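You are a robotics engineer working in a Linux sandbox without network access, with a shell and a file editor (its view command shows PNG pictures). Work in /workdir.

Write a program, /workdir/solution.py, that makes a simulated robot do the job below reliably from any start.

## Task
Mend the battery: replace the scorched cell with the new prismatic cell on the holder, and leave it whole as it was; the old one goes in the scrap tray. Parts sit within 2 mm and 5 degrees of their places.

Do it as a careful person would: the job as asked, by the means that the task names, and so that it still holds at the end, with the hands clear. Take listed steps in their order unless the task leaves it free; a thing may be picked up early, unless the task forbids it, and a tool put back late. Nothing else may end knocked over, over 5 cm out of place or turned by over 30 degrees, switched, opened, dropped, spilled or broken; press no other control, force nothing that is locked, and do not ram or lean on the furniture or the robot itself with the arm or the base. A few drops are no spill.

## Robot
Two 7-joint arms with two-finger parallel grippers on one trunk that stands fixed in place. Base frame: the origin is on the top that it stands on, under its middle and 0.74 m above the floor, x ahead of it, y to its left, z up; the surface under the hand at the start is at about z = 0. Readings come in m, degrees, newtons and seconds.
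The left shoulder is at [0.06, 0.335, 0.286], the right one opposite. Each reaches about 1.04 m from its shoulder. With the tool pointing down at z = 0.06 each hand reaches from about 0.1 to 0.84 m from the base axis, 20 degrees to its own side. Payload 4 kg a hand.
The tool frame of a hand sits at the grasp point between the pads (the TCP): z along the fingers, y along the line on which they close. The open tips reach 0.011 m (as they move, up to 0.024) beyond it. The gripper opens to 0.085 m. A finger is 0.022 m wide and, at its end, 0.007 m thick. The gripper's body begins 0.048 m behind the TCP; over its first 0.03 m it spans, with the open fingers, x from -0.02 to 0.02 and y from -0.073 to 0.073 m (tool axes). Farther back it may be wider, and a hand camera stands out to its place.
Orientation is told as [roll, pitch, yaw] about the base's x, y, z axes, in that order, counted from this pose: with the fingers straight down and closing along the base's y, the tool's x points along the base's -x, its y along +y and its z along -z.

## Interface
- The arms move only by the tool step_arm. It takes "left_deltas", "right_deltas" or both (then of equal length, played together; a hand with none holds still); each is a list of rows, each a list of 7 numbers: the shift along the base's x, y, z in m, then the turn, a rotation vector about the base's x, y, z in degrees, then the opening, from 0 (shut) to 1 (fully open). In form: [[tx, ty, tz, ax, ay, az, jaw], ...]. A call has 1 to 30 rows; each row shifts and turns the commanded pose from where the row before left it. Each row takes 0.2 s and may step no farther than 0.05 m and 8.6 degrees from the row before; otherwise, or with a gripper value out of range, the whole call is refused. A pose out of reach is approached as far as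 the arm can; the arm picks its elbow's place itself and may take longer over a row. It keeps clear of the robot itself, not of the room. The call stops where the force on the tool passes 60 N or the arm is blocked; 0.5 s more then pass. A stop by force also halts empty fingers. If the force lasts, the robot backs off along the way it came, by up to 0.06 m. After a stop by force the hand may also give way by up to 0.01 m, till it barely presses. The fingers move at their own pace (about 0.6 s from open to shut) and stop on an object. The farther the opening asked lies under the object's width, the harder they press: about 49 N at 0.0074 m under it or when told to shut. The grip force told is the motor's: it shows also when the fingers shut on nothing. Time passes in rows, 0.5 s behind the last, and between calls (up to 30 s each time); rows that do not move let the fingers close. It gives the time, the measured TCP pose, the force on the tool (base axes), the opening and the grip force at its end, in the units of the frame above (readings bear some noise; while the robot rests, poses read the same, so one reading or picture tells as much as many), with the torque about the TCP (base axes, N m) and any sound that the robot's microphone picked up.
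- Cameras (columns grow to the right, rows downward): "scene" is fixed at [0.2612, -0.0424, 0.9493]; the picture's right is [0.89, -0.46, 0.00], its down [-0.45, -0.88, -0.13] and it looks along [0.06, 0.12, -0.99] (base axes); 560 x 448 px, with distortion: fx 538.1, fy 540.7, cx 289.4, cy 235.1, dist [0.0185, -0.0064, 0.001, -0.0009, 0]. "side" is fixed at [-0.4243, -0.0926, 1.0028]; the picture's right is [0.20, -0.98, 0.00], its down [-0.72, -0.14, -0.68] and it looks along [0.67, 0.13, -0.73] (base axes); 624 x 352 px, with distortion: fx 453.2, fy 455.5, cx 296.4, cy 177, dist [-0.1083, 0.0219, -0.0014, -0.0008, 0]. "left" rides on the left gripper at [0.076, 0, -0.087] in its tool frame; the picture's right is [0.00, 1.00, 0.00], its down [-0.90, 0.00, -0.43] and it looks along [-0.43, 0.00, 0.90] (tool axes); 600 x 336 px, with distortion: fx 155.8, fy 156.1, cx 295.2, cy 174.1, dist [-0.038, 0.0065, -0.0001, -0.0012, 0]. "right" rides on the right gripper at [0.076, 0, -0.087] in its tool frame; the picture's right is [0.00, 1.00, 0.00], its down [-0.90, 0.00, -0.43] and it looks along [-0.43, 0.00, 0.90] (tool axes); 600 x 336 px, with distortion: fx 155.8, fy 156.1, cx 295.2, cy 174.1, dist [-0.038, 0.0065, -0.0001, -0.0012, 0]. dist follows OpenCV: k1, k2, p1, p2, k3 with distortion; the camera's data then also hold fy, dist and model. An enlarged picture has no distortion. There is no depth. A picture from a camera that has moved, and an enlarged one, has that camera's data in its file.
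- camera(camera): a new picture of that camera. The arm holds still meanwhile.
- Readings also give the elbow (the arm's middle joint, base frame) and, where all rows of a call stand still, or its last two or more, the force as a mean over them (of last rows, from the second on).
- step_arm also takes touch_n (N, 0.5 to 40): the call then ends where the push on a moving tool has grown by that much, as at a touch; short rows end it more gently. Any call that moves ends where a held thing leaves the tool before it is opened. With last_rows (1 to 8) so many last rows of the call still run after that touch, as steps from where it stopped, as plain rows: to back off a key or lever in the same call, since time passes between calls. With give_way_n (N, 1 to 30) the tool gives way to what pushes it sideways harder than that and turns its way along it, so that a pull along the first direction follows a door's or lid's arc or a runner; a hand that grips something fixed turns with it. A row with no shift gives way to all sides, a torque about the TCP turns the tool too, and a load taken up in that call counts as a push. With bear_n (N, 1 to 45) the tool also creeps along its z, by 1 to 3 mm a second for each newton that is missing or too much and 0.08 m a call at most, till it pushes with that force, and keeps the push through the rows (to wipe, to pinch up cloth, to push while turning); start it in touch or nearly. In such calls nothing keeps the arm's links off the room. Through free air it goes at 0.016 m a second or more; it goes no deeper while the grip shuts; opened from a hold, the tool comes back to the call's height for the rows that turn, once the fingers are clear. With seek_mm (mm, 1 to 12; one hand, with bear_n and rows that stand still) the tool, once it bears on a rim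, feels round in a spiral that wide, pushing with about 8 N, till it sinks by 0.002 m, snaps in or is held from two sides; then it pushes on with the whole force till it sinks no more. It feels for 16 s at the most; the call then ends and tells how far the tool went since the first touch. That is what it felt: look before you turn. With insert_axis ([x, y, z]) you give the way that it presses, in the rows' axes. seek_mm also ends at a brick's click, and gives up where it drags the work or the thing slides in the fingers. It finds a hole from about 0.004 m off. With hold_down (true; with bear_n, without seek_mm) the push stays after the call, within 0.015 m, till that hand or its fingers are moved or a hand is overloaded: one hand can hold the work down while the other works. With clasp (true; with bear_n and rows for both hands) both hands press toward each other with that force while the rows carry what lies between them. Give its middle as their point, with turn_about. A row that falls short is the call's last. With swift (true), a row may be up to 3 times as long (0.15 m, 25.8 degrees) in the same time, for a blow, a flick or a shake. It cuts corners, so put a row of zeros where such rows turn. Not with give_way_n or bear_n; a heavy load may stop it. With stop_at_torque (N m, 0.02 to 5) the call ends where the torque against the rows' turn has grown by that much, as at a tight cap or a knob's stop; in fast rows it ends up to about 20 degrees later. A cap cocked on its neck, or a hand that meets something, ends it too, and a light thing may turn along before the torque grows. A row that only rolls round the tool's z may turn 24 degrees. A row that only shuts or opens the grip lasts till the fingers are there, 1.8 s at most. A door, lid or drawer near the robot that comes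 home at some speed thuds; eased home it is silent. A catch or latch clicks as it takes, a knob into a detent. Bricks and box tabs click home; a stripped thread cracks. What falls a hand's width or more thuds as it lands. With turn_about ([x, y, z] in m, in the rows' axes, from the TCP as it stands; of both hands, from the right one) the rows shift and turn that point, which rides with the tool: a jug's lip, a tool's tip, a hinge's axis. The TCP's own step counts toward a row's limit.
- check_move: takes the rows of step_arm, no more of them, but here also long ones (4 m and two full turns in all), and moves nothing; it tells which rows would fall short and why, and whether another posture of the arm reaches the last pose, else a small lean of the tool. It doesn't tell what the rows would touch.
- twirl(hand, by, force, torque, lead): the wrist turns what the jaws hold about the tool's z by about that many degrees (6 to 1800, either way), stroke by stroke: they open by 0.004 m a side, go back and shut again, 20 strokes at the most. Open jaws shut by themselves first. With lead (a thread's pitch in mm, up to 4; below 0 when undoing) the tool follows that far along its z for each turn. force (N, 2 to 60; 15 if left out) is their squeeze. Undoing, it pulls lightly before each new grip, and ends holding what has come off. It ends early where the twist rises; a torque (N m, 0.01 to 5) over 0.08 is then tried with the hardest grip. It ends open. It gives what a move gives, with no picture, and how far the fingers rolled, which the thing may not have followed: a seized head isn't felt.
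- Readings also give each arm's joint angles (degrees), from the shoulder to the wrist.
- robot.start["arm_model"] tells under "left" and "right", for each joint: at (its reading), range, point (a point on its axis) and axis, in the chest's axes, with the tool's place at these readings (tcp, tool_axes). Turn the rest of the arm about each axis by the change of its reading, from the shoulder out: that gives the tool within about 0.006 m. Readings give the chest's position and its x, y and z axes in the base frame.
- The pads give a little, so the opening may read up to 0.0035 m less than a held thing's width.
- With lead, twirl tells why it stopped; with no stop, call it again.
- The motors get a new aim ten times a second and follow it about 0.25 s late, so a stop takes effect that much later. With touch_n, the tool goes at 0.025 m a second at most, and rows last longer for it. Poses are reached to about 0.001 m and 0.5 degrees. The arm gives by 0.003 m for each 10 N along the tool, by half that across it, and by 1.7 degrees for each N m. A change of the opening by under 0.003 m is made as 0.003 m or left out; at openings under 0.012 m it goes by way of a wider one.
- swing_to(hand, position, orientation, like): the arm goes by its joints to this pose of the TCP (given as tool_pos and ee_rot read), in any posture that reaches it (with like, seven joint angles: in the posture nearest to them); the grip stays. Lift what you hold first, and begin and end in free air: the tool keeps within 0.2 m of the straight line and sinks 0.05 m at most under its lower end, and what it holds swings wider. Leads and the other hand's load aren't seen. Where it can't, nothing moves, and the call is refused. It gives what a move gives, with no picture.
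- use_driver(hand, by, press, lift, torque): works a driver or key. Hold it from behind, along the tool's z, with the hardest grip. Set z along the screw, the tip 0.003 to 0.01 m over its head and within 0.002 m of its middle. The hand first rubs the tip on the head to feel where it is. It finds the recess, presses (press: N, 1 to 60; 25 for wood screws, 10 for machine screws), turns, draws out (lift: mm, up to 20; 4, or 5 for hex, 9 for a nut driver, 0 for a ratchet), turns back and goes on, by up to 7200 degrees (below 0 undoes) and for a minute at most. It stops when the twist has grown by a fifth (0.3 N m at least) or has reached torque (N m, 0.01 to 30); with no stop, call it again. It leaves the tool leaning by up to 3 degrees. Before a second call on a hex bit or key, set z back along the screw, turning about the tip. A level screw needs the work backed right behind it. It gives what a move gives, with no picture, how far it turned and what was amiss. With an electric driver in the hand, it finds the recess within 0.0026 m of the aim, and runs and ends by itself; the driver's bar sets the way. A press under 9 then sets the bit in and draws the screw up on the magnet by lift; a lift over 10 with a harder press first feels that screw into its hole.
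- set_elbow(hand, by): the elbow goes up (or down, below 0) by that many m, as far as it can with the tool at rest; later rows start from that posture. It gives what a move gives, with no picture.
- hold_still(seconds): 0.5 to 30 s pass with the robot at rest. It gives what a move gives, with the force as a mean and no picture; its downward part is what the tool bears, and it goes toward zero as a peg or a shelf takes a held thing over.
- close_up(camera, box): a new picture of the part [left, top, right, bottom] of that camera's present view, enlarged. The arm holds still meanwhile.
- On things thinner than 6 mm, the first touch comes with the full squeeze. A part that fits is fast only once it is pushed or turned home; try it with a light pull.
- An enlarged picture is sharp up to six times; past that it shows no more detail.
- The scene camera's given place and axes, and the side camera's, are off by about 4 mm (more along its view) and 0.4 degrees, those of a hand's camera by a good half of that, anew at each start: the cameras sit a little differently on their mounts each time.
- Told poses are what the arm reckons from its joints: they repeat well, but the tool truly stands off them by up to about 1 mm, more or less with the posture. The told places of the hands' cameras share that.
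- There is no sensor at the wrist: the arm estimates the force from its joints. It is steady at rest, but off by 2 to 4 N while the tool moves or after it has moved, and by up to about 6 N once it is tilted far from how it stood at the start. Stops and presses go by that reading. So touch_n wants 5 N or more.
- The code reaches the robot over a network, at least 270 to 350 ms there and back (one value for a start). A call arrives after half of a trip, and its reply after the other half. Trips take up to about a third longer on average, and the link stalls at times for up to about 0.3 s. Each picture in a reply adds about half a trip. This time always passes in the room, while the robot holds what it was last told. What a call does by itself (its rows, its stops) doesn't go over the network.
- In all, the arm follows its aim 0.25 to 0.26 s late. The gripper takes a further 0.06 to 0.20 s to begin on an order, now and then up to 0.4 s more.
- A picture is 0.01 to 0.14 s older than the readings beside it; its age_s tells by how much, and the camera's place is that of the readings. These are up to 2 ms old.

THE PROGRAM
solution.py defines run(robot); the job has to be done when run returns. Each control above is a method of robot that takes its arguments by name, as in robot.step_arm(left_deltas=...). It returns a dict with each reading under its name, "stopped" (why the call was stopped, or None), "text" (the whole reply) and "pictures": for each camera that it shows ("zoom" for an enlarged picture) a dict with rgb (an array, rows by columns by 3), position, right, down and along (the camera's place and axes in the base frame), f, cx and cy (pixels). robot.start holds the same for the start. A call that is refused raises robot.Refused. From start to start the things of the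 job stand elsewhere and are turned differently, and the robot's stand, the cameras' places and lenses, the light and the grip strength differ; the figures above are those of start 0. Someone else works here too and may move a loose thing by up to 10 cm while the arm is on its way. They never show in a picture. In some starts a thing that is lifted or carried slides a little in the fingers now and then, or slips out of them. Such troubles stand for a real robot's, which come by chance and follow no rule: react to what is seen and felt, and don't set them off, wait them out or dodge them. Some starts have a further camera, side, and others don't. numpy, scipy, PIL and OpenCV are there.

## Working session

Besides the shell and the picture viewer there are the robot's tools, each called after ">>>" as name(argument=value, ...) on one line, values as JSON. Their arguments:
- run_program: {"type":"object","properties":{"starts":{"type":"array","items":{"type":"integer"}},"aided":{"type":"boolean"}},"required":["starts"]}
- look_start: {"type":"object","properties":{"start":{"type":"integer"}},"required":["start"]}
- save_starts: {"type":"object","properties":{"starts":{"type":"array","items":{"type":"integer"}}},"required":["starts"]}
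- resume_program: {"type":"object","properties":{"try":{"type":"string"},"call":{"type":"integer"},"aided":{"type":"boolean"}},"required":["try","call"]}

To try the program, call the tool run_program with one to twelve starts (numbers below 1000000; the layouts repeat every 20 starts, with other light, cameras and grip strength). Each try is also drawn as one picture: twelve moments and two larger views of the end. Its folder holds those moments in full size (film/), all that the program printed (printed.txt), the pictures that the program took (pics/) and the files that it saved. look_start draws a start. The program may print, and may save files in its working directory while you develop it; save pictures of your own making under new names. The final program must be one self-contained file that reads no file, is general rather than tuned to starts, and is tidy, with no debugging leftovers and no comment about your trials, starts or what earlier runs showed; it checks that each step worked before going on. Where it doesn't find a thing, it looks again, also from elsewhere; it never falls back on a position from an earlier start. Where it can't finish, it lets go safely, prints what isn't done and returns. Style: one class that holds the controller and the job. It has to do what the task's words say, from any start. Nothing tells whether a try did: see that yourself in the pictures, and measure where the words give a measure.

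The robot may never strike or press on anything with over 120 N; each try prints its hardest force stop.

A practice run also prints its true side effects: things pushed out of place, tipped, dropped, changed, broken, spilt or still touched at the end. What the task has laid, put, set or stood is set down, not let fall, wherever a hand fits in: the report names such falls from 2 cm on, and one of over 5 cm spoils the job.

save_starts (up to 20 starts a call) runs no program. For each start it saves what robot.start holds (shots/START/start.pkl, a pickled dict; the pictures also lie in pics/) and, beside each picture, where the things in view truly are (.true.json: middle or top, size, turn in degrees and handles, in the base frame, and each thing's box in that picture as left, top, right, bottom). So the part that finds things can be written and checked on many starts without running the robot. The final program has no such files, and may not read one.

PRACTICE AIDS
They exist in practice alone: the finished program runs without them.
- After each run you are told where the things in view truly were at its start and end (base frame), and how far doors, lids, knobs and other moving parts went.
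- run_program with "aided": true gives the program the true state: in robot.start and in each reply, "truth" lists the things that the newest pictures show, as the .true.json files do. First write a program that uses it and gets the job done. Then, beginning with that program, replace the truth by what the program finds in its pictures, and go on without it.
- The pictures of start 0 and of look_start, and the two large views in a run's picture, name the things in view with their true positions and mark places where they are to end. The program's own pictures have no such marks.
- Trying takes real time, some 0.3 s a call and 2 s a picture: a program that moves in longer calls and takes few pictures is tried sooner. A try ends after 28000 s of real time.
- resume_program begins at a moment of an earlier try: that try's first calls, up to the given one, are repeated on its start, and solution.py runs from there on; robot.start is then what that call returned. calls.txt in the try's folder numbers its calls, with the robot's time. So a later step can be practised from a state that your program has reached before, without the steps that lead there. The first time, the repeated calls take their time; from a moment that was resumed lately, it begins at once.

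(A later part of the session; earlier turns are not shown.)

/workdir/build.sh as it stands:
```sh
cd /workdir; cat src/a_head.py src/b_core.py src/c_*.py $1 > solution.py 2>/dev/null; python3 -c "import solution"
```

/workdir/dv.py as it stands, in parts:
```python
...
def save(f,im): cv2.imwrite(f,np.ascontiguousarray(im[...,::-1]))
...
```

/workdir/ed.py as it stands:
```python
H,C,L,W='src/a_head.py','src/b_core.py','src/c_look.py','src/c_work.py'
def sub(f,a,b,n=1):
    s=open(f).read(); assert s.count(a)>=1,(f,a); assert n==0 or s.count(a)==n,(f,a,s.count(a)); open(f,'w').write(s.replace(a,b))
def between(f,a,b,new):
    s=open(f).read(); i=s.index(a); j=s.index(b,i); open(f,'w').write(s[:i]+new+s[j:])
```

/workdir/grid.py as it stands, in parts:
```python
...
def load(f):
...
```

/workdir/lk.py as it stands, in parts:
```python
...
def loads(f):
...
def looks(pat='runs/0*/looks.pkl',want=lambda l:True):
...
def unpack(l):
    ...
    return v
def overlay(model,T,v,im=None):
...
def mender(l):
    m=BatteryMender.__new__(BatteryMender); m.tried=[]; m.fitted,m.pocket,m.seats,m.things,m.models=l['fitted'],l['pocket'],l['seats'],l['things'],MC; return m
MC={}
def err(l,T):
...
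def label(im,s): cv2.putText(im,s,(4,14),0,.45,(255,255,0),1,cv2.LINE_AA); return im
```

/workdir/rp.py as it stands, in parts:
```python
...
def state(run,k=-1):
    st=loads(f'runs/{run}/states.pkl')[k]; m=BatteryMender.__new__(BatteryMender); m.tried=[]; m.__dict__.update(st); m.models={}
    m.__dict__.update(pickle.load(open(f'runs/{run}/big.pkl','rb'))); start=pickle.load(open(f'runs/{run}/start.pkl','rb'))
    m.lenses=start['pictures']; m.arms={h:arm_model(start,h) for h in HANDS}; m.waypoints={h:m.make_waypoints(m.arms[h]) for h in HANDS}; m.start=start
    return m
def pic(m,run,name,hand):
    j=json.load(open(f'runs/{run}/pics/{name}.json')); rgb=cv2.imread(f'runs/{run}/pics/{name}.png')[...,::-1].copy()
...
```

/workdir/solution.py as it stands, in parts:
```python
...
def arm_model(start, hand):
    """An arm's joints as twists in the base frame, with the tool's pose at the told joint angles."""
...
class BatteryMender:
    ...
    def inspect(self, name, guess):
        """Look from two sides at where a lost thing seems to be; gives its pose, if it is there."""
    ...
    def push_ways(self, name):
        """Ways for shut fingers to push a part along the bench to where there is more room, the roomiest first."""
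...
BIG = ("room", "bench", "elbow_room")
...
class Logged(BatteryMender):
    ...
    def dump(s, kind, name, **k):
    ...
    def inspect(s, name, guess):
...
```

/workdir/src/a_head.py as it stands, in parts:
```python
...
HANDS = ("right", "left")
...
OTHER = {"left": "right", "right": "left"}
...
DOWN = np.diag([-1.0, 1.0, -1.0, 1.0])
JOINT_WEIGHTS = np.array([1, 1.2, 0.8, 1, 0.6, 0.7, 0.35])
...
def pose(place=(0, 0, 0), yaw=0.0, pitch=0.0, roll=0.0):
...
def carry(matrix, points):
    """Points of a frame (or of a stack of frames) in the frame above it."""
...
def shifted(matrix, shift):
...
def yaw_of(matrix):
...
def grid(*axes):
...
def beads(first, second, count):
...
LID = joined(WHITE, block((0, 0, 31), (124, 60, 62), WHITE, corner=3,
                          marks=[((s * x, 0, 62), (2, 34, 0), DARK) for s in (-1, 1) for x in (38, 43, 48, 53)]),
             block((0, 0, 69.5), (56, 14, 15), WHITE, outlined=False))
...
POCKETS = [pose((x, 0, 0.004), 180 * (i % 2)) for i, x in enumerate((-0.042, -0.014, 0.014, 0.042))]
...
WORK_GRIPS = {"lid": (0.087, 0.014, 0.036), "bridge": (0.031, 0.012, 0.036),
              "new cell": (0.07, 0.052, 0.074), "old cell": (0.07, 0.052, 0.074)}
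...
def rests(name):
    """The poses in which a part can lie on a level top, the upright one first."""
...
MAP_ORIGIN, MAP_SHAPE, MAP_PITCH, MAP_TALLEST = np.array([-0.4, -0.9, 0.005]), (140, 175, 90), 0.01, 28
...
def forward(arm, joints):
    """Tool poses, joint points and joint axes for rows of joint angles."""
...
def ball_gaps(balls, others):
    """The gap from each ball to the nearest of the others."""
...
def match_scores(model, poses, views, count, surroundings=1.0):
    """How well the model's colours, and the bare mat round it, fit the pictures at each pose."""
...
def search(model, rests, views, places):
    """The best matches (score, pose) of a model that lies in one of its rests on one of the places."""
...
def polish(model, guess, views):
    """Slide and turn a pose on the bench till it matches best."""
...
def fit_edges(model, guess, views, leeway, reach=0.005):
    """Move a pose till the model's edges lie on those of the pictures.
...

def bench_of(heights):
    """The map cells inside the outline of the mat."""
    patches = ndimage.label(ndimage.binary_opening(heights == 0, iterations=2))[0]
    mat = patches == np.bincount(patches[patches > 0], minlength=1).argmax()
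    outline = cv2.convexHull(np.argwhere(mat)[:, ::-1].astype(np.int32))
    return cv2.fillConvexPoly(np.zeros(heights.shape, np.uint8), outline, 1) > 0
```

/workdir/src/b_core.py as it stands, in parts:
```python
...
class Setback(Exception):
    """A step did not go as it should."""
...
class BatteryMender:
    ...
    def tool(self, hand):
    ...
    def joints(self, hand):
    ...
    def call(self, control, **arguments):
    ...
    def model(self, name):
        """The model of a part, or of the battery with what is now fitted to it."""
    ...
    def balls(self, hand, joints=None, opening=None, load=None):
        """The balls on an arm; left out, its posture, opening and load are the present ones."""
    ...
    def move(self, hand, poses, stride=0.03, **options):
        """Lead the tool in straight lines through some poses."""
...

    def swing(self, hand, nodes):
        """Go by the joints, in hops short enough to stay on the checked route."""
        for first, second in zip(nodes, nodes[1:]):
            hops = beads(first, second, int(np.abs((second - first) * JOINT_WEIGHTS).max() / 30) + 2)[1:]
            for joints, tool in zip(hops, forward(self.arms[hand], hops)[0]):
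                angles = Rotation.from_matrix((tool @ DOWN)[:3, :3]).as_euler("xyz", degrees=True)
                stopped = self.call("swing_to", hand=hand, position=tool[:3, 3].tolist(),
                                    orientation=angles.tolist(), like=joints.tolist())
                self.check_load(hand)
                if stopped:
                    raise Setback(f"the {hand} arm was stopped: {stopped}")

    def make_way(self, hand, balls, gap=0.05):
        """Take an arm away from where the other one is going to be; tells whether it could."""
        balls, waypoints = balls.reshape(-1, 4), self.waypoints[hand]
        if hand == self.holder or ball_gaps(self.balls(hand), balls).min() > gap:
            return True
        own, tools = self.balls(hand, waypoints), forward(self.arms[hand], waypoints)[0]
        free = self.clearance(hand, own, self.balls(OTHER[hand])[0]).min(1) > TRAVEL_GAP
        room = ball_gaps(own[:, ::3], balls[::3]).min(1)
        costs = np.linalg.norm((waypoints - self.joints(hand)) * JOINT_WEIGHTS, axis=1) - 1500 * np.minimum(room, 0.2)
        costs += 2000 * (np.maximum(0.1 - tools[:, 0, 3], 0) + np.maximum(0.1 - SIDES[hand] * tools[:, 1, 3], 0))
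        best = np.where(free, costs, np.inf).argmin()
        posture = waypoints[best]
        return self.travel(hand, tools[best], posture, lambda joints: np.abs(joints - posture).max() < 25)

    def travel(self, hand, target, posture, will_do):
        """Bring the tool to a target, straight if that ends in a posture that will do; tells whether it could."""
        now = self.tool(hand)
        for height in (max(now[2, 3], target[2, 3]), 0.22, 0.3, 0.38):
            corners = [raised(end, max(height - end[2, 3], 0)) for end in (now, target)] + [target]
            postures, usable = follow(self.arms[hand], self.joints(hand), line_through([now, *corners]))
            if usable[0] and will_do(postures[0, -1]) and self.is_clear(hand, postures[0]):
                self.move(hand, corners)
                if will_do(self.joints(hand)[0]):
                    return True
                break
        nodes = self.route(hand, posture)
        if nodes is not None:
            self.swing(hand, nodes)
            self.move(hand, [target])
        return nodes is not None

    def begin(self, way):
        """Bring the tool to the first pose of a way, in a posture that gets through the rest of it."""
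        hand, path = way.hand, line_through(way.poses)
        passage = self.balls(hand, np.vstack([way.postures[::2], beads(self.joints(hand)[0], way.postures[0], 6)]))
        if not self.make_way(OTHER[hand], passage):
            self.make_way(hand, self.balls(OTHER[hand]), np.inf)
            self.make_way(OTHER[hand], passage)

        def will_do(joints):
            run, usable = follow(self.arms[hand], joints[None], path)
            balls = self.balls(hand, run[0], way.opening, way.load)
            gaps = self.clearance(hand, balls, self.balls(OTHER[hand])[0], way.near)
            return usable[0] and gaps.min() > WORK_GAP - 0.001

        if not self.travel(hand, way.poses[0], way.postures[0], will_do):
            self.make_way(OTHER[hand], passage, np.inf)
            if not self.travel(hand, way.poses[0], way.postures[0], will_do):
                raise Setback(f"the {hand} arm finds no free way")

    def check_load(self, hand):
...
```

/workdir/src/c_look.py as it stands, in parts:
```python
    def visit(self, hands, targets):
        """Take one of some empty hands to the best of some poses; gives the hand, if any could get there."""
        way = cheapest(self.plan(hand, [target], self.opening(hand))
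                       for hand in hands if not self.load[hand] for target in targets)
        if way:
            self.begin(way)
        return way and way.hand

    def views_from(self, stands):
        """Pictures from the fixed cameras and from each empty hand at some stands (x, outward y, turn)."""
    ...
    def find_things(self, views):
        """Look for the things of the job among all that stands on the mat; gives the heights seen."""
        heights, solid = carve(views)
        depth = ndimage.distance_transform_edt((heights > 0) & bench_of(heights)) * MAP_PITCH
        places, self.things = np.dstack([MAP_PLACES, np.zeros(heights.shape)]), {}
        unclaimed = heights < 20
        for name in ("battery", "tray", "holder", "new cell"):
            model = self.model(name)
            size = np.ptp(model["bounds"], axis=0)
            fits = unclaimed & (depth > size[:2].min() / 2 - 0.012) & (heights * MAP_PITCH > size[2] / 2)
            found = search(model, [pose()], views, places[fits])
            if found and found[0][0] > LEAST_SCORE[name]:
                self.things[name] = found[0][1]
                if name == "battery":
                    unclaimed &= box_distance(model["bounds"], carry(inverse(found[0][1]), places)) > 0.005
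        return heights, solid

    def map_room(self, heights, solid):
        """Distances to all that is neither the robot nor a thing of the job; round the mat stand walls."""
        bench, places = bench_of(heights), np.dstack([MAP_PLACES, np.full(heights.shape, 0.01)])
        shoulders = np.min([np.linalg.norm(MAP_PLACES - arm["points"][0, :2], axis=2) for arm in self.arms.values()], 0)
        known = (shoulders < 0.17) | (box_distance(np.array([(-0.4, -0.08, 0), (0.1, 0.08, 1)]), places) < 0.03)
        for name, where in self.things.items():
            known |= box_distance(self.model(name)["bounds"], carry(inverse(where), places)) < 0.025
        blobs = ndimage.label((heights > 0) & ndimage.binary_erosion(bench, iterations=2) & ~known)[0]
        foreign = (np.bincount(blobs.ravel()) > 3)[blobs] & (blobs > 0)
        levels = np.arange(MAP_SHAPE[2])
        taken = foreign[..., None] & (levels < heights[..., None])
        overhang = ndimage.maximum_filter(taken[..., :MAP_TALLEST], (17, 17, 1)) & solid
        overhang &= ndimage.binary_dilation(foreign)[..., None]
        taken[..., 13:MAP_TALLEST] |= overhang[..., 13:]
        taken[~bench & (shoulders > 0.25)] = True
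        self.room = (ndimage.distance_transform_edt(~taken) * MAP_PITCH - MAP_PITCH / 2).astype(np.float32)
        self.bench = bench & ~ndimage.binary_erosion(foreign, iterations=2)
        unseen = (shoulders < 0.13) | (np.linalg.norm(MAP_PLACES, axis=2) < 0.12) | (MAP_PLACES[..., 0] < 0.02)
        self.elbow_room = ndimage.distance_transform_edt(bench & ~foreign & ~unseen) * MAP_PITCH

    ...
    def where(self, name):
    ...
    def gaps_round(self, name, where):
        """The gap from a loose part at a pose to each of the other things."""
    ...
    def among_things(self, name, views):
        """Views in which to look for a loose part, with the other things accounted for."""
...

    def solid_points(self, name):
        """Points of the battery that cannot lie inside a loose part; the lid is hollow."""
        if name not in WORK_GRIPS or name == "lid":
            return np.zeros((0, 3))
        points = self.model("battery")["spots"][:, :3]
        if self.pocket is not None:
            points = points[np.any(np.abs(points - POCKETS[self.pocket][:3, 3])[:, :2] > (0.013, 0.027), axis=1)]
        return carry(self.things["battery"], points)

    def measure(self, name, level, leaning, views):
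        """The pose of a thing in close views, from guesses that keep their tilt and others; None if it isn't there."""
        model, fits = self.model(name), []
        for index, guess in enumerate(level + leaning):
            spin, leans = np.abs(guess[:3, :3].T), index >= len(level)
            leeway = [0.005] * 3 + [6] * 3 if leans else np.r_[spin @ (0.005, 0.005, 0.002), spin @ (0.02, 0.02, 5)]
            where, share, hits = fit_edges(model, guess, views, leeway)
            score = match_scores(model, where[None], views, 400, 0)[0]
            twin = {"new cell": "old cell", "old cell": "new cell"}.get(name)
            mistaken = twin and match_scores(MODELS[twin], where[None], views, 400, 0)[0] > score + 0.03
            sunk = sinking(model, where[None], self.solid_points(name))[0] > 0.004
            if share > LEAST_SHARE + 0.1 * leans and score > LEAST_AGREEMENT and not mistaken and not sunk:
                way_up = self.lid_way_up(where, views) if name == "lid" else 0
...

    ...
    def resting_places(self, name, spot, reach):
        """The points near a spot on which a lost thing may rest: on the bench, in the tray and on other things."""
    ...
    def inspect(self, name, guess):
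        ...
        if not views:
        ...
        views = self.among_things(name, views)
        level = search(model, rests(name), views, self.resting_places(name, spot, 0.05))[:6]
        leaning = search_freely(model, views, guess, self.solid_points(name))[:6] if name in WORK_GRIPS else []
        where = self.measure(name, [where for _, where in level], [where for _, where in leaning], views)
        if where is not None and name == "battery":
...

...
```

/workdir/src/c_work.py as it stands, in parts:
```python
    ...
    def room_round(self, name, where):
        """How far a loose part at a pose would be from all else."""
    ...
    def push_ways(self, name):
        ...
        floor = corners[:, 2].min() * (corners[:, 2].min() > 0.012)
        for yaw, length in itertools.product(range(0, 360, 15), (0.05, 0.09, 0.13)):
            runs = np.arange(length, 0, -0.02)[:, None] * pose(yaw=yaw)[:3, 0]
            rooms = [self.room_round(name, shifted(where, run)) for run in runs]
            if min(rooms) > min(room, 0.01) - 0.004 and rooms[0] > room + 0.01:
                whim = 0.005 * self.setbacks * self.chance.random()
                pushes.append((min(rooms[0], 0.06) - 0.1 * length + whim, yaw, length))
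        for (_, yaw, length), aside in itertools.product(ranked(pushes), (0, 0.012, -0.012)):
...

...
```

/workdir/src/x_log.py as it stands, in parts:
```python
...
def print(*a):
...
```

View /workdir/runs/035_start55/film.png

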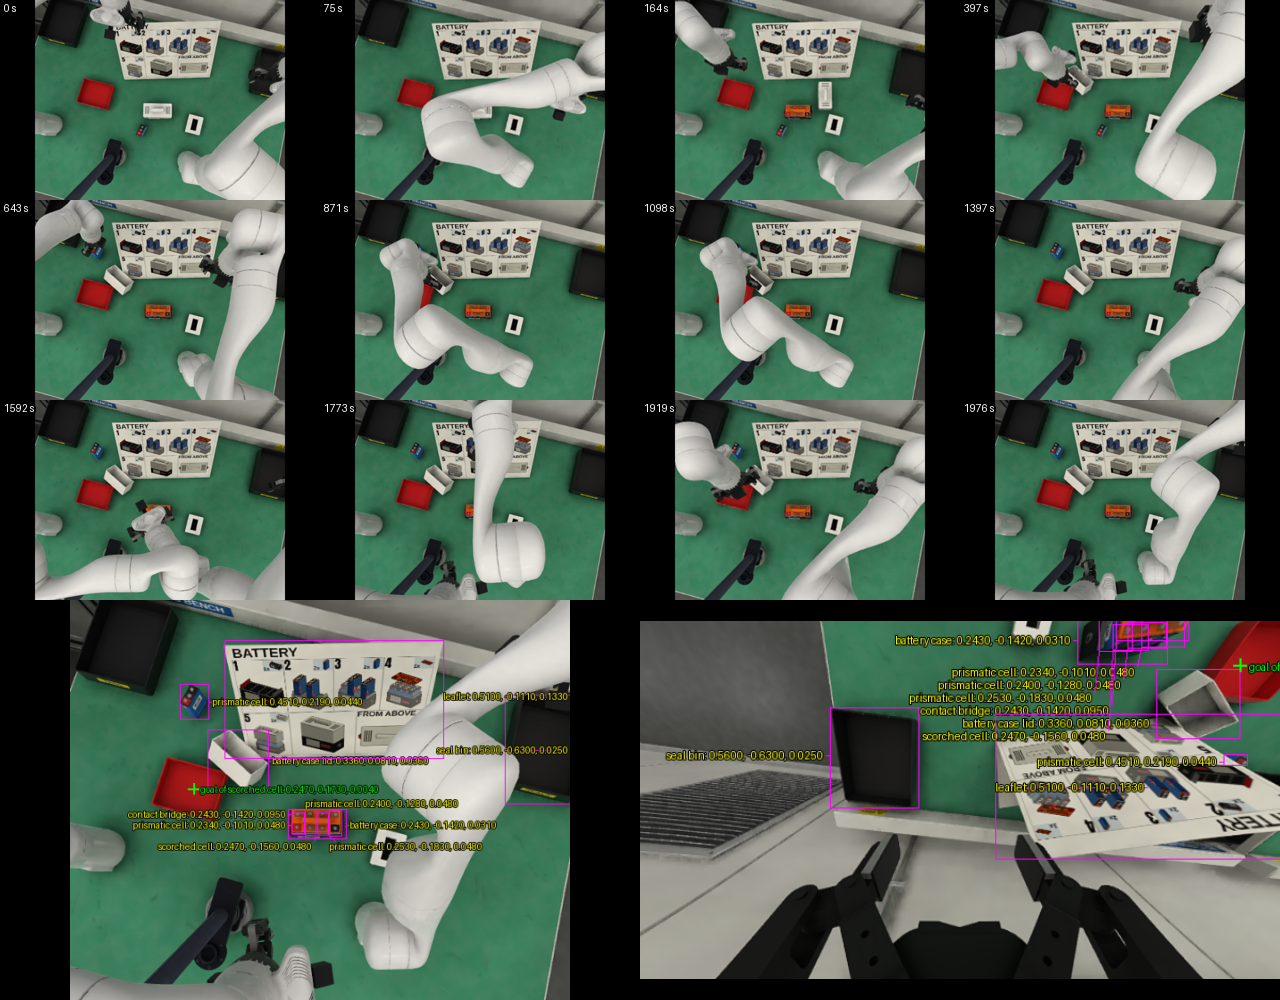

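```bash
cd /workdir && sh build.sh && cat > /tmp/v1.py <<'E'
import sys; sys.path.insert(0,'/workdir')
from lk import *
ims=[]
T=None
L=[l for l in looks('runs/035_start55/looks.pkl',lambda l:l['kind']=='inspect')]
T=[l['result'] for l in L if l['n']==187][0]
for l in L:
    if l['n'] in (187,199,239,254,302,394):
        vs=[unpack({'view':v}) for v in l['views']]
        m=mender(l); vv=m.among_things('lid',vs)
        spin=np.abs(T[:3,:3].T); r=fit_edges(LID,T,vv,np.r_[spin@(0.005,0.005,0.002),spin@(0.02,0.02,5)])
        print(l['n'],r[1:],match_scores(LID,T[None],vv,400,0),match_scores(LID,T[None],vv,400))
        for v in vs: ims.append(label(overlay(LID,T,v),str(l['n'])))
from PIL import Image
W=Image.new('RGB',(1600,230*3))
for i,im in enumerate(ims):
    im=Image.fromarray(im); im.thumbnail((400,230)); W.paste(im,((i%4)*400,(i//4)*230))
W.save('/tmp/m.png')
E
python3 /tmp/v1.py
```

```text
187 (np.float64(0.8400900900900901), np.int64(373)) [0.72] [0.35]
199 (np.float64(0.7094594594594594), np.int64(315)) [0.71] [0.36]
239 (np.float64(0.7117117117117117), np.int64(316)) [0.72] [0.35]
254 (np.float64(0.7207207207207207), np.int64(320)) [0.71] [0.35]
302 (np.float64(0.795045045045045), np.int64(353)) [0.71] [0.36]
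394 (np.float64(0.722972972972973), np.int64(321)) [0.75] [0.36]
```

View /tmp/m.png

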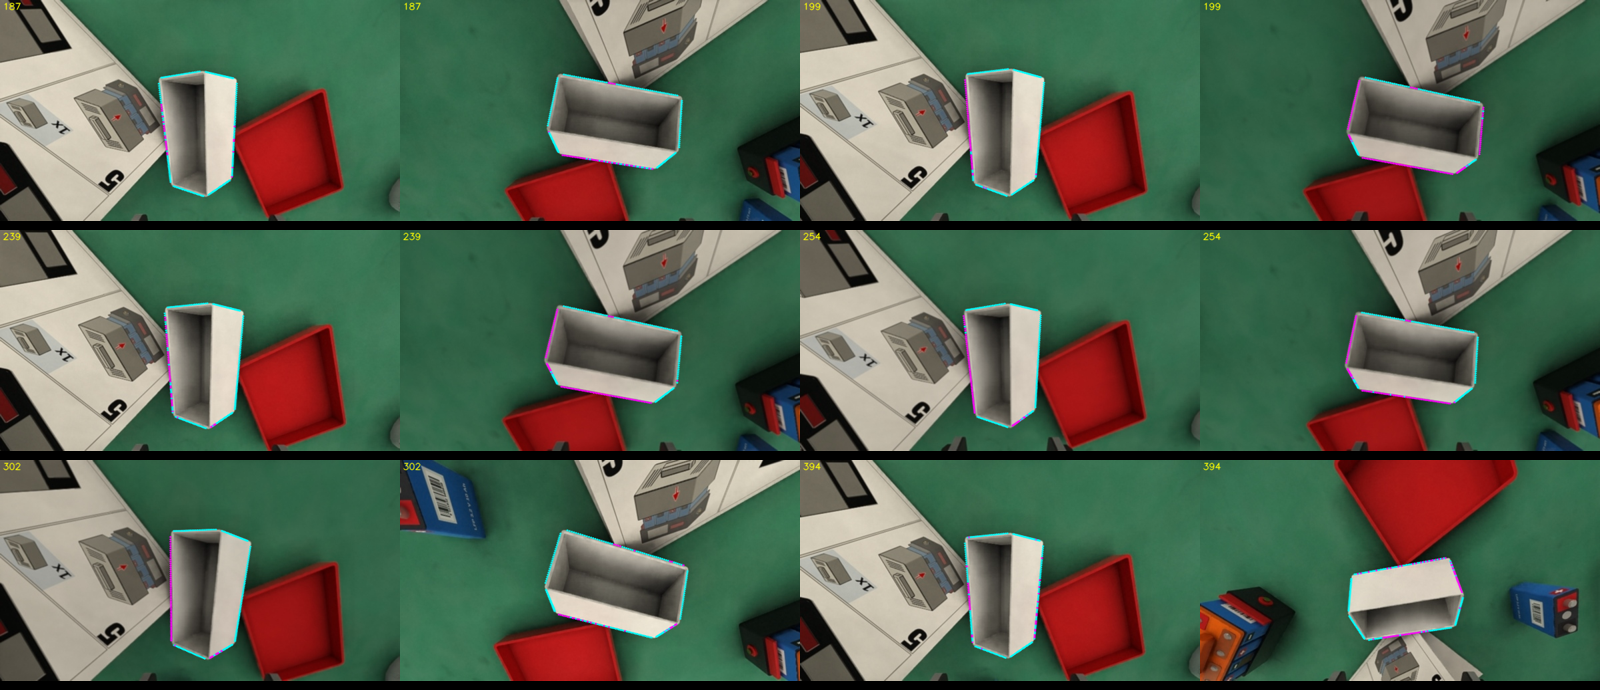

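```bash
cd /workdir && cat > /tmp/v2.py <<'E'
import sys; sys.path.insert(0,'/workdir')
from rp import *
sts=loads('runs/035_start55/states.pkl'); print([s['n'] for s in sts])
L=[l for l in looks('runs/035_start55/looks.pkl',lambda l:l['kind']=='inspect')]
T=[l['result'] for l in L if l['n']==187][0]
k=[i for i,s in enumerate(sts) if s['n']==187][0]
m=state('035_start55',k); m.things['lid']=T
name='lid'; where=T
print('room',m.room_round(name,where),m.gaps_round(name,where),yaw_of(T))
for yaw in list(range(0,360,15))+[yaw_of(T),yaw_of(T)+180]:
    print(round(yaw),np.array([1000*m.room_round(name,shifted(where,r*pose(yaw=yaw)[:3,0])) for r in np.arange(.01,.14,.02)]).round())
E
python3 /tmp/v2.py
```

```text
[38, 77, 132, 169, 187, 243, 290, 352, 366, 374, 382, 423, 440, 504, 553, 569, 616, 625, 646, 694, 713, 719, 774]
room 0.005029809992307961 {'battery': np.float64(0.11177238412636603), 'tray': np.float64(0.005029809992307961), 'holder': np.float64(0.30618259117847413), 'new cell': np.float64(0.16894537549832792)} -116.87013821835515
0 [12.  0.  0.  0.  0.  0.  0.]
15 [11.  0.  0.  0.  0.  0.  0.]
30 [10.  0.  0.  0.  0.  0.  0.]
45 [9. 0. 0. 0. 0. 2. 6.]
60 [ 7.  5.  0.  0. 12. 21. 35.]
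75 [ 5. -1.  0.  3.  4.  6. 10.]
90 [  2.  -6. -10. -10. -10. -10. -10.]
105 [ -0.  -5. -20. -20. -20. -23. -23.]
120 [ -3. -13. -20. -20. -23. -23. -23.]
135 [ -5. -19. -20. -20. -23. -23. -23.]
150 [ -5. -15. -20. -22. -23. -23. -23.]
165 [ -3. -14. -20. -23. -23. -23. -23.]
180 [ -0. -15. -20. -20. -23. -23. -23.]
195 [  2. -14. -11. -14. -12. -10.  -9.]
210 [ 5. -9. -6. -8.  2.  8. 17.]
225 [ 7. -3.  2.  5. 16.  7. -8.]
240 [  9.   4.   2.   0.   9.   2. -15.]
255 [ 11.  10.   0.   0.   0.   0. -10.]
270 [12.  8.  0.  0.  0.  0.  0.]
285 [12.  6.  0.  0.  0.  0.  0.]
300 [12.  9.  0.  0.  0.  0.  0.]
315 [13.  9.  0.  0.  0.  0.  0.]
330 [12.  4.  0.  0.  0.  0.  0.]
345 [12.  1.  0.  0.  0.  0.  0.]
-117 [  9.   6.   1.   0.   4.   2. -14.]
63 [ 7.  5.  0.  0. 15. 24. 33.]
```

```bash
cd /workdir && grep -h -c "swing_to was refused" runs/*/printed.txt runs/*/log.txt 2>/dev/null | sort | uniq -c; grep -l "swing_to was refused" runs/*/printed.txt runs/*/log.txt; cat > /tmp/v3.py <<'E'
import sys; sys.path.insert(0,'/workdir')
from rp import *
sts=loads('runs/035_start55/states.pkl')
for k,s in enumerate(sts):
    if s['n'] in (243,352,423,553,569,616,625,694,713,719,774):
        m=state('035_start55',k)
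        print(s['n'],*[f"{h}: {m.tool(h)[:3,3]} {m.joints(h)[0].round()}" for h in HANDS],'gap %.3f'%ball_gaps(m.balls('left'),m.balls('right')[0]).min())
E
python3 /tmp/v3.py; sed -n 236,246p runs/035_start55/calls.txt; grep -n -i "refus" runs/035_start55/calls.txt | head
```

```text
    135 0
      4 1
      1 12
runs/029_start46/printed.txt
runs/031_start49/printed.txt
runs/030_start13/log.txt
runs/030_start46/log.txt
runs/035_start55/log.txt
243 right: [0.31 0.01 0.34] [ 77.  17.  34.  82. -10.  83. -20.] left: [0.33 0.2  0.23] [ 14.   4. -13. 117.   1.  59. -39.] gap 0.069
352 right: [ 0.27 -0.2   0.33] [  73.  -11.   33.  111.    6.   79. -120.] left: [0.25 0.05 0.48] [ 45.   5. -14.  69.   1. 106.   7.] gap 0.097
423 right: [ 0.18 -0.16  0.35] [ 41. -14. -10. 110.  -2.  84. -98.] left: [ 0.12 -0.02  0.28] [ 97.   8.  18. 103.  -3.  70.  87.] gap 0.049
553 right: [ 0.37 -0.5   0.43] [ -75.   12.  -60.   77.   11.   97. -135.] left: [ 0.29 -0.12  0.35] [102.  34.  62.  67. -18.  90. -64.] gap 0.177
569 right: [ 0.22 -0.66  0.22] [-77.  14. -15. 107.   4.  59. 116.] left: [ 0.3  -0.1   0.34] [ 72.  26.  16.  68.  -4.  87. -68.] gap 0.236
616 right: [ 0.37 -0.5   0.43] [ -71.   11.  -54.   76.    9.   97. -134.] left: [ 0.19 -0.13  0.34] [ 103.   41.   36.   54.    5.  108. -114.] gap 0.033
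625 right: [ 0.37 -0.5   0.43] [ -71.   11.  -54.   77.    9.   97. -134.] left: [ 0.3  -0.25  0.33] [82. 37. 15. 55.  6. 76. 73.] gap 0.078
694 right: [ 0.42 -0.13  0.37] [  56.   15.   36.   80.   -9.   88. -135.] left: [-0.01 -0.15  0.39] [118.  25.  33.  63. -12.  94. -24.] gap 0.022
713 right: [ 0.28 -0.24  0.42] [ 78. -16.  38.  95.  10.  98. 122.] left: [ 0.32 -0.01  0.34] [ 78.  18.  34.  82. -10.  84. -20.] gap 0.093
719 right: [ 0.28 -0.24  0.43] [ 78. -16.  38.  95.  10.  98. 122.] left: [ 0.32 -0.01  0.34] [ 78.  17.  34.  82. -10.  84. -20.] gap 0.094
774 right: [ 0.42 -0.13  0.37] [  56.   15.   36.   80.   -9.   88. -135.] left: [-0.01 -0.15  0.38] [118.  24.  32.  64. -11.  94. -22.] gap 0.023
236 500.9 s swing_to
237 504.6 s swing_to
238 505.8 s step_arm
239 506.3 s close_up
240 517.9 s step_arm
241 520.3 s swing_to
242 522.4 s swing_to
243 523.2 s camera
244 523.8 s camera
245 524.5 s camera
246 525.1 s camera
```

```bash
cd /workdir && cat > /tmp/e3.py <<'E'
import sys; sys.path.insert(0,'/workdir')
from ed import *
# 1. the guess itself is a candidate
sub(L,'''        level = search(model, rests(name), views, self.resting_places(name, spot, 0.05))[:6]
''','''        level = search(model, rests(name), views, self.resting_places(name, spot, 0.05))[:6]
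        level += [(0, guess), polish(model, guess, views)] * any(abs(rest[2, :3] @ guess[2, :3]) > 0.999 for rest in rests(name))
''')
E
grep -n "elbow_room\|self.bench" src/*.py | grep -v "^src/x_" | cut -c1-170; cat mock.py | head -60; grep -n "elbow_room" *.py | cut -c1-120
```

```text
src/b_core.py:106:        self.bench = None
src/b_core.py:107:        self.elbow_room = None
src/c_look.py:50:        self.bench = bench & ~ndimage.binary_erosion(foreign, iterations=2)
src/c_look.py:52:        self.elbow_room = ndimage.distance_transform_edt(bench & ~foreign & ~unseen) * MAP_PITCH
src/c_look.py:209:        near = self.bench & (np.linalg.norm(MAP_PLACES - spot[:2], axis=2) < reach)
src/c_work.py:58:        places = MAP_PLACES[self.elbow_room > size + 0.03]
src/c_work.py:62:        costs += 2 * np.maximum(0.12 - self.elbow_room[self.elbow_room > size + 0.03], 0)
src/c_work.py:393:        return min(*self.gaps_round(name, where).values(), *ndimage.map_coordinates(self.elbow_room, cells.T, order=1))
"""kinematic stand-in for the robot (dev only)"""
import pickle,numpy as np
import solution as S
class Mock:
    class Refused(Exception): pass
    def __init__(s,i,state=None):
        s.start=pickle.load(open(f'/workdir/shots/{i}/start.pkl','rb')); s.start['text']=''
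        if state: s.start.update(state)
        s.arms={h:S.arm_model(s.start,h) for h in S.HANDS}
        s.q={h:np.array([s.start[h+'_joint angles']],float) for h in S.HANDS}
        s.op={h:.085 for h in S.HANDS}; s.t=0; s.n=0; s.swings=0; s.width={h:0 for h in S.HANDS}
        s.start.update(s.reply())
    def reply(s):
        r={'stopped':None,'text':'','clock':s.t}; s.n+=1
        for h in S.HANDS:
            T=S.forward(s.arms[h],s.q[h])[0][0]
            r[h+'_tool_pos']=T[:3,3]; r[h+'_ee_rot']=S.Rotation.from_matrix((T@S.DOWN)[:3,:3]).as_euler('xyz',degrees=True)
            r[h+'_joint angles']=s.q[h][0]; r[h+'_opening']=s.op[h]; r[h+'_force']=[0,0,0]
        return r
    def step_arm(s,left_deltas=None,right_deltas=None,**k):
        for h,rows in(('left',left_deltas),('right',right_deltas)):
            if rows is None: continue
            T=S.forward(s.arms[h],s.q[h])[0][0]
            for r in rows:
                T=S.shifted(T,r[:3]); T[:3,:3]=S.Rotation.from_rotvec(r[3:6],degrees=True).as_matrix()@T[:3,:3]
                s.q[h],ok=S.solve(s.arms[h],s.q[h],T,4); s.op[h]=max(r[6]*.085,s.width[h]); s.t+=.2
        s.t+=.9; return s.reply()
    def swing_to(s,hand,position,orientation,like):
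        s.t+=1+np.abs(s.q[hand]-like).max()/25; s.q[hand]=np.array([like]); s.swings+=1; return s.reply()
    def camera(s,camera): return dict(s.reply(),pictures={camera:s.start['pictures'][camera]})
dry.py:25:    m=Dry(r); m.things=d['things']; m.room=d['room'].astype(np.float32); m.elbow_room=d['elbow_room']; m.bench
dryfall.py:7:    m=Dry(r); m.things=d['things']; m.room=d['room'].astype(np.float32); m.elbow_room=d['elbow_room']; m.be
dryfall.py:15:        if (c<0).any() or (c>=MAP_SHAPE[:2]).any() or m.elbow_room[c[:,0],c[:,1]].min()<.02: continue
mkmaps.py:20:    pickle.dump(dict(things=m.things,room=m.room.astype(np.float16),elbow_room=m.elbow_room,q=r.q),open(f's
solution.py:890:        self.elbow_room = None
solution.py:1269:        self.elbow_room = ndimage.distance_transform_edt(bench & ~foreign & ~unseen) * MAP_PITCH
solution.py:1539:        places = MAP_PLACES[self.elbow_room > size + 0.03]
solution.py:1543:        costs += 2 * np.maximum(0.12 - self.elbow_room[self.elbow_room > size + 0.03], 0)
solution.py:1874:        return min(*self.gaps_round(name, where).values(), *ndimage.map_coordinates(self.elbow_room, ce
t3.py:13:img[m.elbow_room>0]=(40,110,60)
```

```bash
cd /workdir && cat > /tmp/e3.py <<'E'
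import sys; sys.path.insert(0,'/workdir')
from ed import *
# 1. the guess itself is a candidate
sub(L,'''        level = search(model, rests(name), views, self.resting_places(name, spot, 0.05))[:6]
''','''        level = search(model, rests(name), views, self.resting_places(name, spot, 0.05))[:6]
        level += [(0, guess), polish(model, guess, views)]
''')
# 2. the arms' feet
between(L,'    def solid_points(self, name):','    def measure(self,','''    def solid_points(self, name):
        """Points of the arms' feet and of the battery that cannot lie inside a loose part; the lid is hollow."""
        foot = grid(*[(-0.034, 0, 0.034)] * 2, np.arange(0, 0.25, 0.02))
        feet = np.vstack([foot + arm["points"][0] * (1, 1, 0) for arm in self.arms.values()])
        if name not in WORK_GRIPS or name == "lid":
            return feet
        points = self.model("battery")["spots"][:, :3]
        if self.pocket is not None:
            points = points[np.any(np.abs(points - POCKETS[self.pocket][:3, 3])[:, :2] > (0.013, 0.027), axis=1)]
        return np.vstack([feet, carry(self.things["battery"], points)])

''')
sub(L,'''        self.bench = bench & ~ndimage.binary_erosion(foreign, iterations=2)
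''','''        self.bench = bench & ~ndimage.binary_erosion(foreign, iterations=2) & (shoulders > 0.06)
''')
# 3. signed room
sub(L,'''        self.elbow_room = ndimage.distance_transform_edt(bench & ~foreign & ~unseen) * MAP_PITCH
''','''        free = bench & ~foreign & ~unseen
        self.elbow_room = np.where(free, distance_within(free), MAP_PITCH - distance_within(~free))
''')
sub(L,'''ndimage.distance_transform_edt((heights > 0) & bench_of(heights)) * MAP_PITCH''','''distance_within((heights > 0) & bench_of(heights))''')
sub(L,'''(ndimage.distance_transform_edt(~taken) * MAP_PITCH - MAP_PITCH / 2)''','''(distance_within(~taken) - MAP_PITCH / 2)''')
sub(H,'''def bench_of(heights):''','''def distance_within(cells):
    """How far each of some map cells is from the nearest that is not one of them."""
    return ndimage.distance_transform_edt(cells) * MAP_PITCH


def bench_of(heights):''')
sub(W,'''        for yaw, length in itertools.product(range(0, 360, 15), (0.05, 0.09, 0.13)):
''','''        least = min(room, 0.01) - 0.004 * min(self.setbacks + 1, 4)
        for yaw, length in itertools.product(yaw_of(where) + np.arange(0, 360, 15), (0.05, 0.09, 0.13)):
''')
sub(W,'''            if min(rooms) > min(room, 0.01) - 0.004 and rooms[0] > room + 0.01:
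                whim = 0.005 * self.setbacks * self.chance.random()
                pushes.append((min(rooms[0], 0.06) - 0.1 * length + whim, yaw, length))''','''            if min(rooms) > least and rooms[0] > room + 0.01:
                whim = 0.005 * self.setbacks * self.chance.random()
                pushes.append((min(rooms[0], 0.06) + 2 * min(*rooms, 0) - 0.1 * length + whim, yaw, length))''')
# 4. refused swings
between(C,'    def swing(self, hand, nodes):','    def make_way(','''    def swing(self, hand, nodes):
        """Go by the joints, in hops short enough to stay on the checked route; tells whether none was refused."""
        for first, second in zip(nodes, nodes[1:]):
            hops = beads(first, second, int(np.abs((second - first) * JOINT_WEIGHTS).max() / 30) + 2)[1:]
            for joints, tool in zip(hops, forward(self.arms[hand], hops)[0]):
                angles = Rotation.from_matrix((tool @ DOWN)[:3, :3]).as_euler("xyz", degrees=True)
                try:
                    stopped = self.call("swing_to", hand=hand, position=tool[:3, 3].tolist(),
                                        orientation=angles.tolist(), like=joints.tolist())
                except Setback:
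                    return False
                self.check_load(hand)
                if stopped:
                    raise Setback(f"the {hand} arm was stopped: {stopped}")
        return True

''')
sub(C,'''        if nodes is not None:
            self.swing(hand, nodes)
            self.move(hand, [target])
        return nodes is not None

    def begin(self, way):
        """Bring the tool to the first pose of a way, in a posture that gets through the rest of it."""
''','''        if nodes is None or not self.swing(hand, nodes):
            return False
        self.move(hand, [target])
        return True

    def get_to(self, way):
        """Bring the tool to the first pose of a way, in a posture that gets through the rest; tells if it could."""
''')
sub(C,'''        if not self.travel(hand, way.poses[0], way.postures[0], will_do):
            self.make_way(OTHER[hand], passage, np.inf)
            if not self.travel(hand, way.poses[0], way.postures[0], will_do):
                raise Setback(f"the {hand} arm finds no free way")
''','''        if self.travel(hand, way.poses[0], way.postures[0], will_do):
            return True
        self.make_way(OTHER[hand], passage, np.inf)
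        return self.travel(hand, way.poses[0], way.postures[0], will_do)

    def begin(self, way):
        if not self.get_to(way):
            raise Setback(f"the {way.hand} arm finds no free way")
''')
sub(L,'''        if way:
            self.begin(way)
        return way and way.hand
''','''        return way.hand if way and self.get_to(way) else None
''')
E
python3 /tmp/e3.py && sh build.sh && cat mkmaps.py && grep -n "distance_transform" src/*.py
```

```text
from dv import *
from mock import *
for i in range(20):
    d=survey(i); tr=truth(i)
    fs=sorted(glob.glob(f'runs/01[34]_start{i}/pics/*zoom.png')); nf=(len(d['views'])-8)//2
    for k,h in enumerate(HANDS):
        e=eye_error([dict(mkview(f),eye=np.array(HAND_EYE),axes=d['eyes'][h][1]) for f in fs[2*k:2*k+2]],[.0426,.0851])+HAND_EYE
        for j in [nf+k]+[nf+2+3*k+n for n in range(3)]:
            v=d['views'][j]; v['eye']=v['eye']+v['axes'].T@d['eyes'][h][1]@(e-d['eyes'][h][0])
    r=Mock(i); r.q={h:np.array([d['state'][h+'_joint angles']]) for h in HANDS}; r.start.update(r.reply())
    m=S.BatteryMender(r); t=time.time(); out=[]
    mt=m.matches
    def spy(n,*a):
        f=mt(n,*a); sc,T=f[0]; other=max([s for s,U in f if apart(T,U)[0]>.04],default=-1)
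        tn={'battery':'battery case','new cell':'prismatic cell','tray':'scrap tray','holder':'holder'}[n]; sym=360 if 'cell' in n else 180
        U=tp(tr[tn]) if tn in tr else T
        out.append('%s %.2f/%.2f d%.0f a%.0f'%(n[:4],sc,other,1000*apart(T,U)[0],(yaw_of(T)-yaw_of(U)+sym/2)%sym-sym/2)); return f
    m.matches=spy
    hs=m.find_things(d['views']); t1=time.time()-t; m.map_room(*hs)
    pickle.dump(dict(things=m.things,room=m.room.astype(np.float16),elbow_room=m.elbow_room,q=r.q),open(f'shots/{i}/map.pkl','wb'))
    print(i,' | '.join(out),'%.1fs %.1fs'%(t1,time.time()-t))
ims=[]
for i in range(20):
    d=pickle.load(open(f'shots/{i}/map.pkl','rb')); h=((d['room']<0)*np.arange(1,91)).max(2)
    im=cv2.applyColorMap((np.minimum(h,31)*8).astype(np.uint8),cv2.COLORMAP_TURBO)[...,::-1].copy()
    im=cv2.resize(im,None,fx=2.2,fy=2.2,interpolation=cv2.INTER_NEAREST)
    for n,t_ in truth(i).items(): rect(im,tp(t_),(*t_['size'][:2],0),2.2,(255,255,255))
    cv2.putText(im,str(i),(5,22),0,.8,(255,255,0),2); ims.append(im)
sheet(ims,5)
src/a_head.py:780:    return ndimage.distance_transform_edt(cells) * MAP_PITCH
```

```bash
cd /workdir && python3 - <<'E'
import pickle,numpy as np
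from solution import *
for i in range(20):
    f=f'shots/{i}/map.pkl'; d=pickle.load(open(f,'rb')); free=d['elbow_room']>0
    d['elbow_room']=np.where(free,distance_within(free),MAP_PITCH-distance_within(~free)); pickle.dump(d,open(f,'wb'))
s=open('rp.py').read()
s=s.replace("m.start=start\n","m.start=start\n    free=m.elbow_room>0; m.elbow_room=np.where(free,distance_within(free),MAP_PITCH-distance_within(~free))\n"); open('rp.py','w').write(s)
s=open('lk.py').read()
s=s.replace("m.tried=[]; m.fitted","m.tried=[]; m.arms=ARMS; m.fitted").replace("MC={}\n","MC={}\nARMS={h:arm_model(pickle.load(open('/workdir/shots/0/start.pkl','rb')),h) for h in HANDS}\n"); open('lk.py','w').write(s)
E
cat > insp.py <<'E'
"""re-run the saved inspections"""
from rp import *
pat=sys.argv[1]; BIG={}
for l in looks(f'runs/{pat}/looks.pkl',lambda l:l['kind']=='inspect' and (len(sys.argv)<3 or l['name']==sys.argv[2])):
    m=mender(l); run=l['run']
    if run not in BIG: BIG.clear(); BIG[run]=pickle.load(open(f'runs/{run}/big.pkl','rb'))
    m.bench=BIG[run]['bench']; vs=[unpack({'view':v}) for v in l['views']]; it=iter(vs); m.last_seen={l['name']:l['guess']}
    m.stand_over=lambda *a,n=[len(vs)]: (n.__setitem__(0,n[0]-1),n[0]>=0 and 'left')[1]; m.close_up=lambda *a: next(it); m.tool=lambda h: np.eye(4)
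    t=time.time(); T=m.inspect(l['name'],l['guess'])
    print(run,l['n'],l['name'],'guess',err(l,l['guess']),'old',l['result'] is not None and err(l,l['result']),'new',T is not None and err(l,T),'%.0fs'%(time.time()-t),flush=True)
E
cat > /tmp/v2.py <<'E'
import sys; sys.path.insert(0,'/workdir')
from rp import *
sts=loads('runs/035_start55/states.pkl')
L=[l for l in looks('runs/035_start55/looks.pkl',lambda l:l['kind']=='inspect')]
T=[l['result'] for l in L if l['n']==187][0]
k=[i for i,s in enumerate(sts) if s['n']==187][0]
m=state('035_start55',k); m.things['lid']=T
for m.setbacks in range(5):
    t=time.time(); w=next(m.push_ways('lid'),None); print(m.setbacks,w and (w.hand,w.poses[1][:3,3],w.poses[2][:3,3]),time.time()-t)
E
(OMP_NUM_THREADS=1 python3 /tmp/v2.py > /tmp/v2.out 2>&1 &) ; OMP_NUM_THREADS=1 python3 insp.py '035_start55'; cat /tmp/v2.out
```

```text
035_start55 93 lid guess [-2.  -1.  -0.5 -1.   0. ] old [-0.53  0.24 -0.86 -0.24  0.  ] new [-0.54  0.24 -0.87 -0.23  0.  ] 9s
035_start55 187 lid guess [-1.82  3.2   0.65  0.   -1.  ] old [ 0.43  0.08  0.37  0.   -0.99] new [ 0.42  0.09  0.37  0.   -0.99] 9s
035_start55 199 lid guess [ 2.18  1.2   0.65  0.   -1.  ] old False new [ 0.52  0.28 -0.95  0.   -1.01] 8s
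035_start55 239 lid guess [ 0.18 -0.8   0.65  0.   -1.  ] old False new [0.7  0.39 0.09 0.   0.42] 10s
035_start55 254 lid guess [ 2.18 -0.8   0.65  0.   -1.  ] old False new [0.69 0.35 0.52 0.   0.24] 8s
035_start55 262 lid guess [ -10.     5.     2.5   27.  -145. ] old [ 0.29 -0.12  0.79  0.    0.27] new [ 0.28 -0.12  0.79  0.    0.27] 10s
035_start55 302 lid guess [ 2.18 -0.8   0.65  0.   -1.  ] old False new [ 0.1  -0.06  0.23  0.    0.14] 8s
035_start55 314 lid guess [ -0.  -5.  -6.   0. -55.] old False new False 10s
035_start55 348 lid guess [ 0.18 -0.8   0.65  0.   -1.  ] old False new [ 0.14  0.11  0.3   0.   -0.99] 8s
035_start55 366 lid guess [  4.   1.  -6.   0. -55.] old [ 0.33  0.03  0.36  0.   -0.89] new [ 0.32  0.04  0.34  0.   -0.99] 9s
035_start55 374 lid guess [ 2.18 -0.8   0.65  0.   -1.  ] old [ 0.66  0.04  0.22  0.   -0.99] new [ 0.67  0.05  0.19  0.   -0.99] 8s
035_start55 382 lid guess [ 2.18 -0.8   0.65  0.   -1.  ] old [ 0.55 -0.15  0.45  0.   -0.99] new [ 0.56 -0.14  0.44  0.   -0.96] 8s
035_start55 394 lid guess [ 0.18 -0.8   0.65  0.   -1.  ] old False new [ 0.57 -0.18 -0.34  0.   -1.  ] 9s
035_start55 440 lid guess [  4.   3.  -6.   0. -55.] old [ 0.47  0.17  0.12  0.   -0.89] new [ 0.47  0.18  0.08  0.   -0.89] 10s
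035_start55 456 lid guess [ 0.18 -2.8   0.65  0.   -1.  ] old False new [ 0.28 -0.08  0.5   0.   -0.99] 9s
035_start55 495 lid guess [-292. -407.   26.    0.  -55.] old [-320.99 -378.68  123.39    0.    -53.49] new False 9s
035_start55 524 lid guess [-290. -407.   26.    0.  -55.] old False new False 9s
035_start55 586 lid guess [-276. -439.   26.    0.  -55.] old False new False 9s
035_start55 645 lid guess [-290. -403.   26.    0.  -55.] old False new False 9s
035_start55 663 lid guess [-300. -405.   26.    0.  -55.] old False new False 9s
035_start55 737 lid guess [-296. -409.   26.    0.  -55.] old False new False 9s
035_start55 741 lid guess [-294. -415.   26.    0.  -55.] old False new False 9s
0 None 0.11263608932495117
1 None 0.0984034538269043
2 None 0.3909316062927246
3 None 0.5044207572937012
4 None 0.4970526695251465
```

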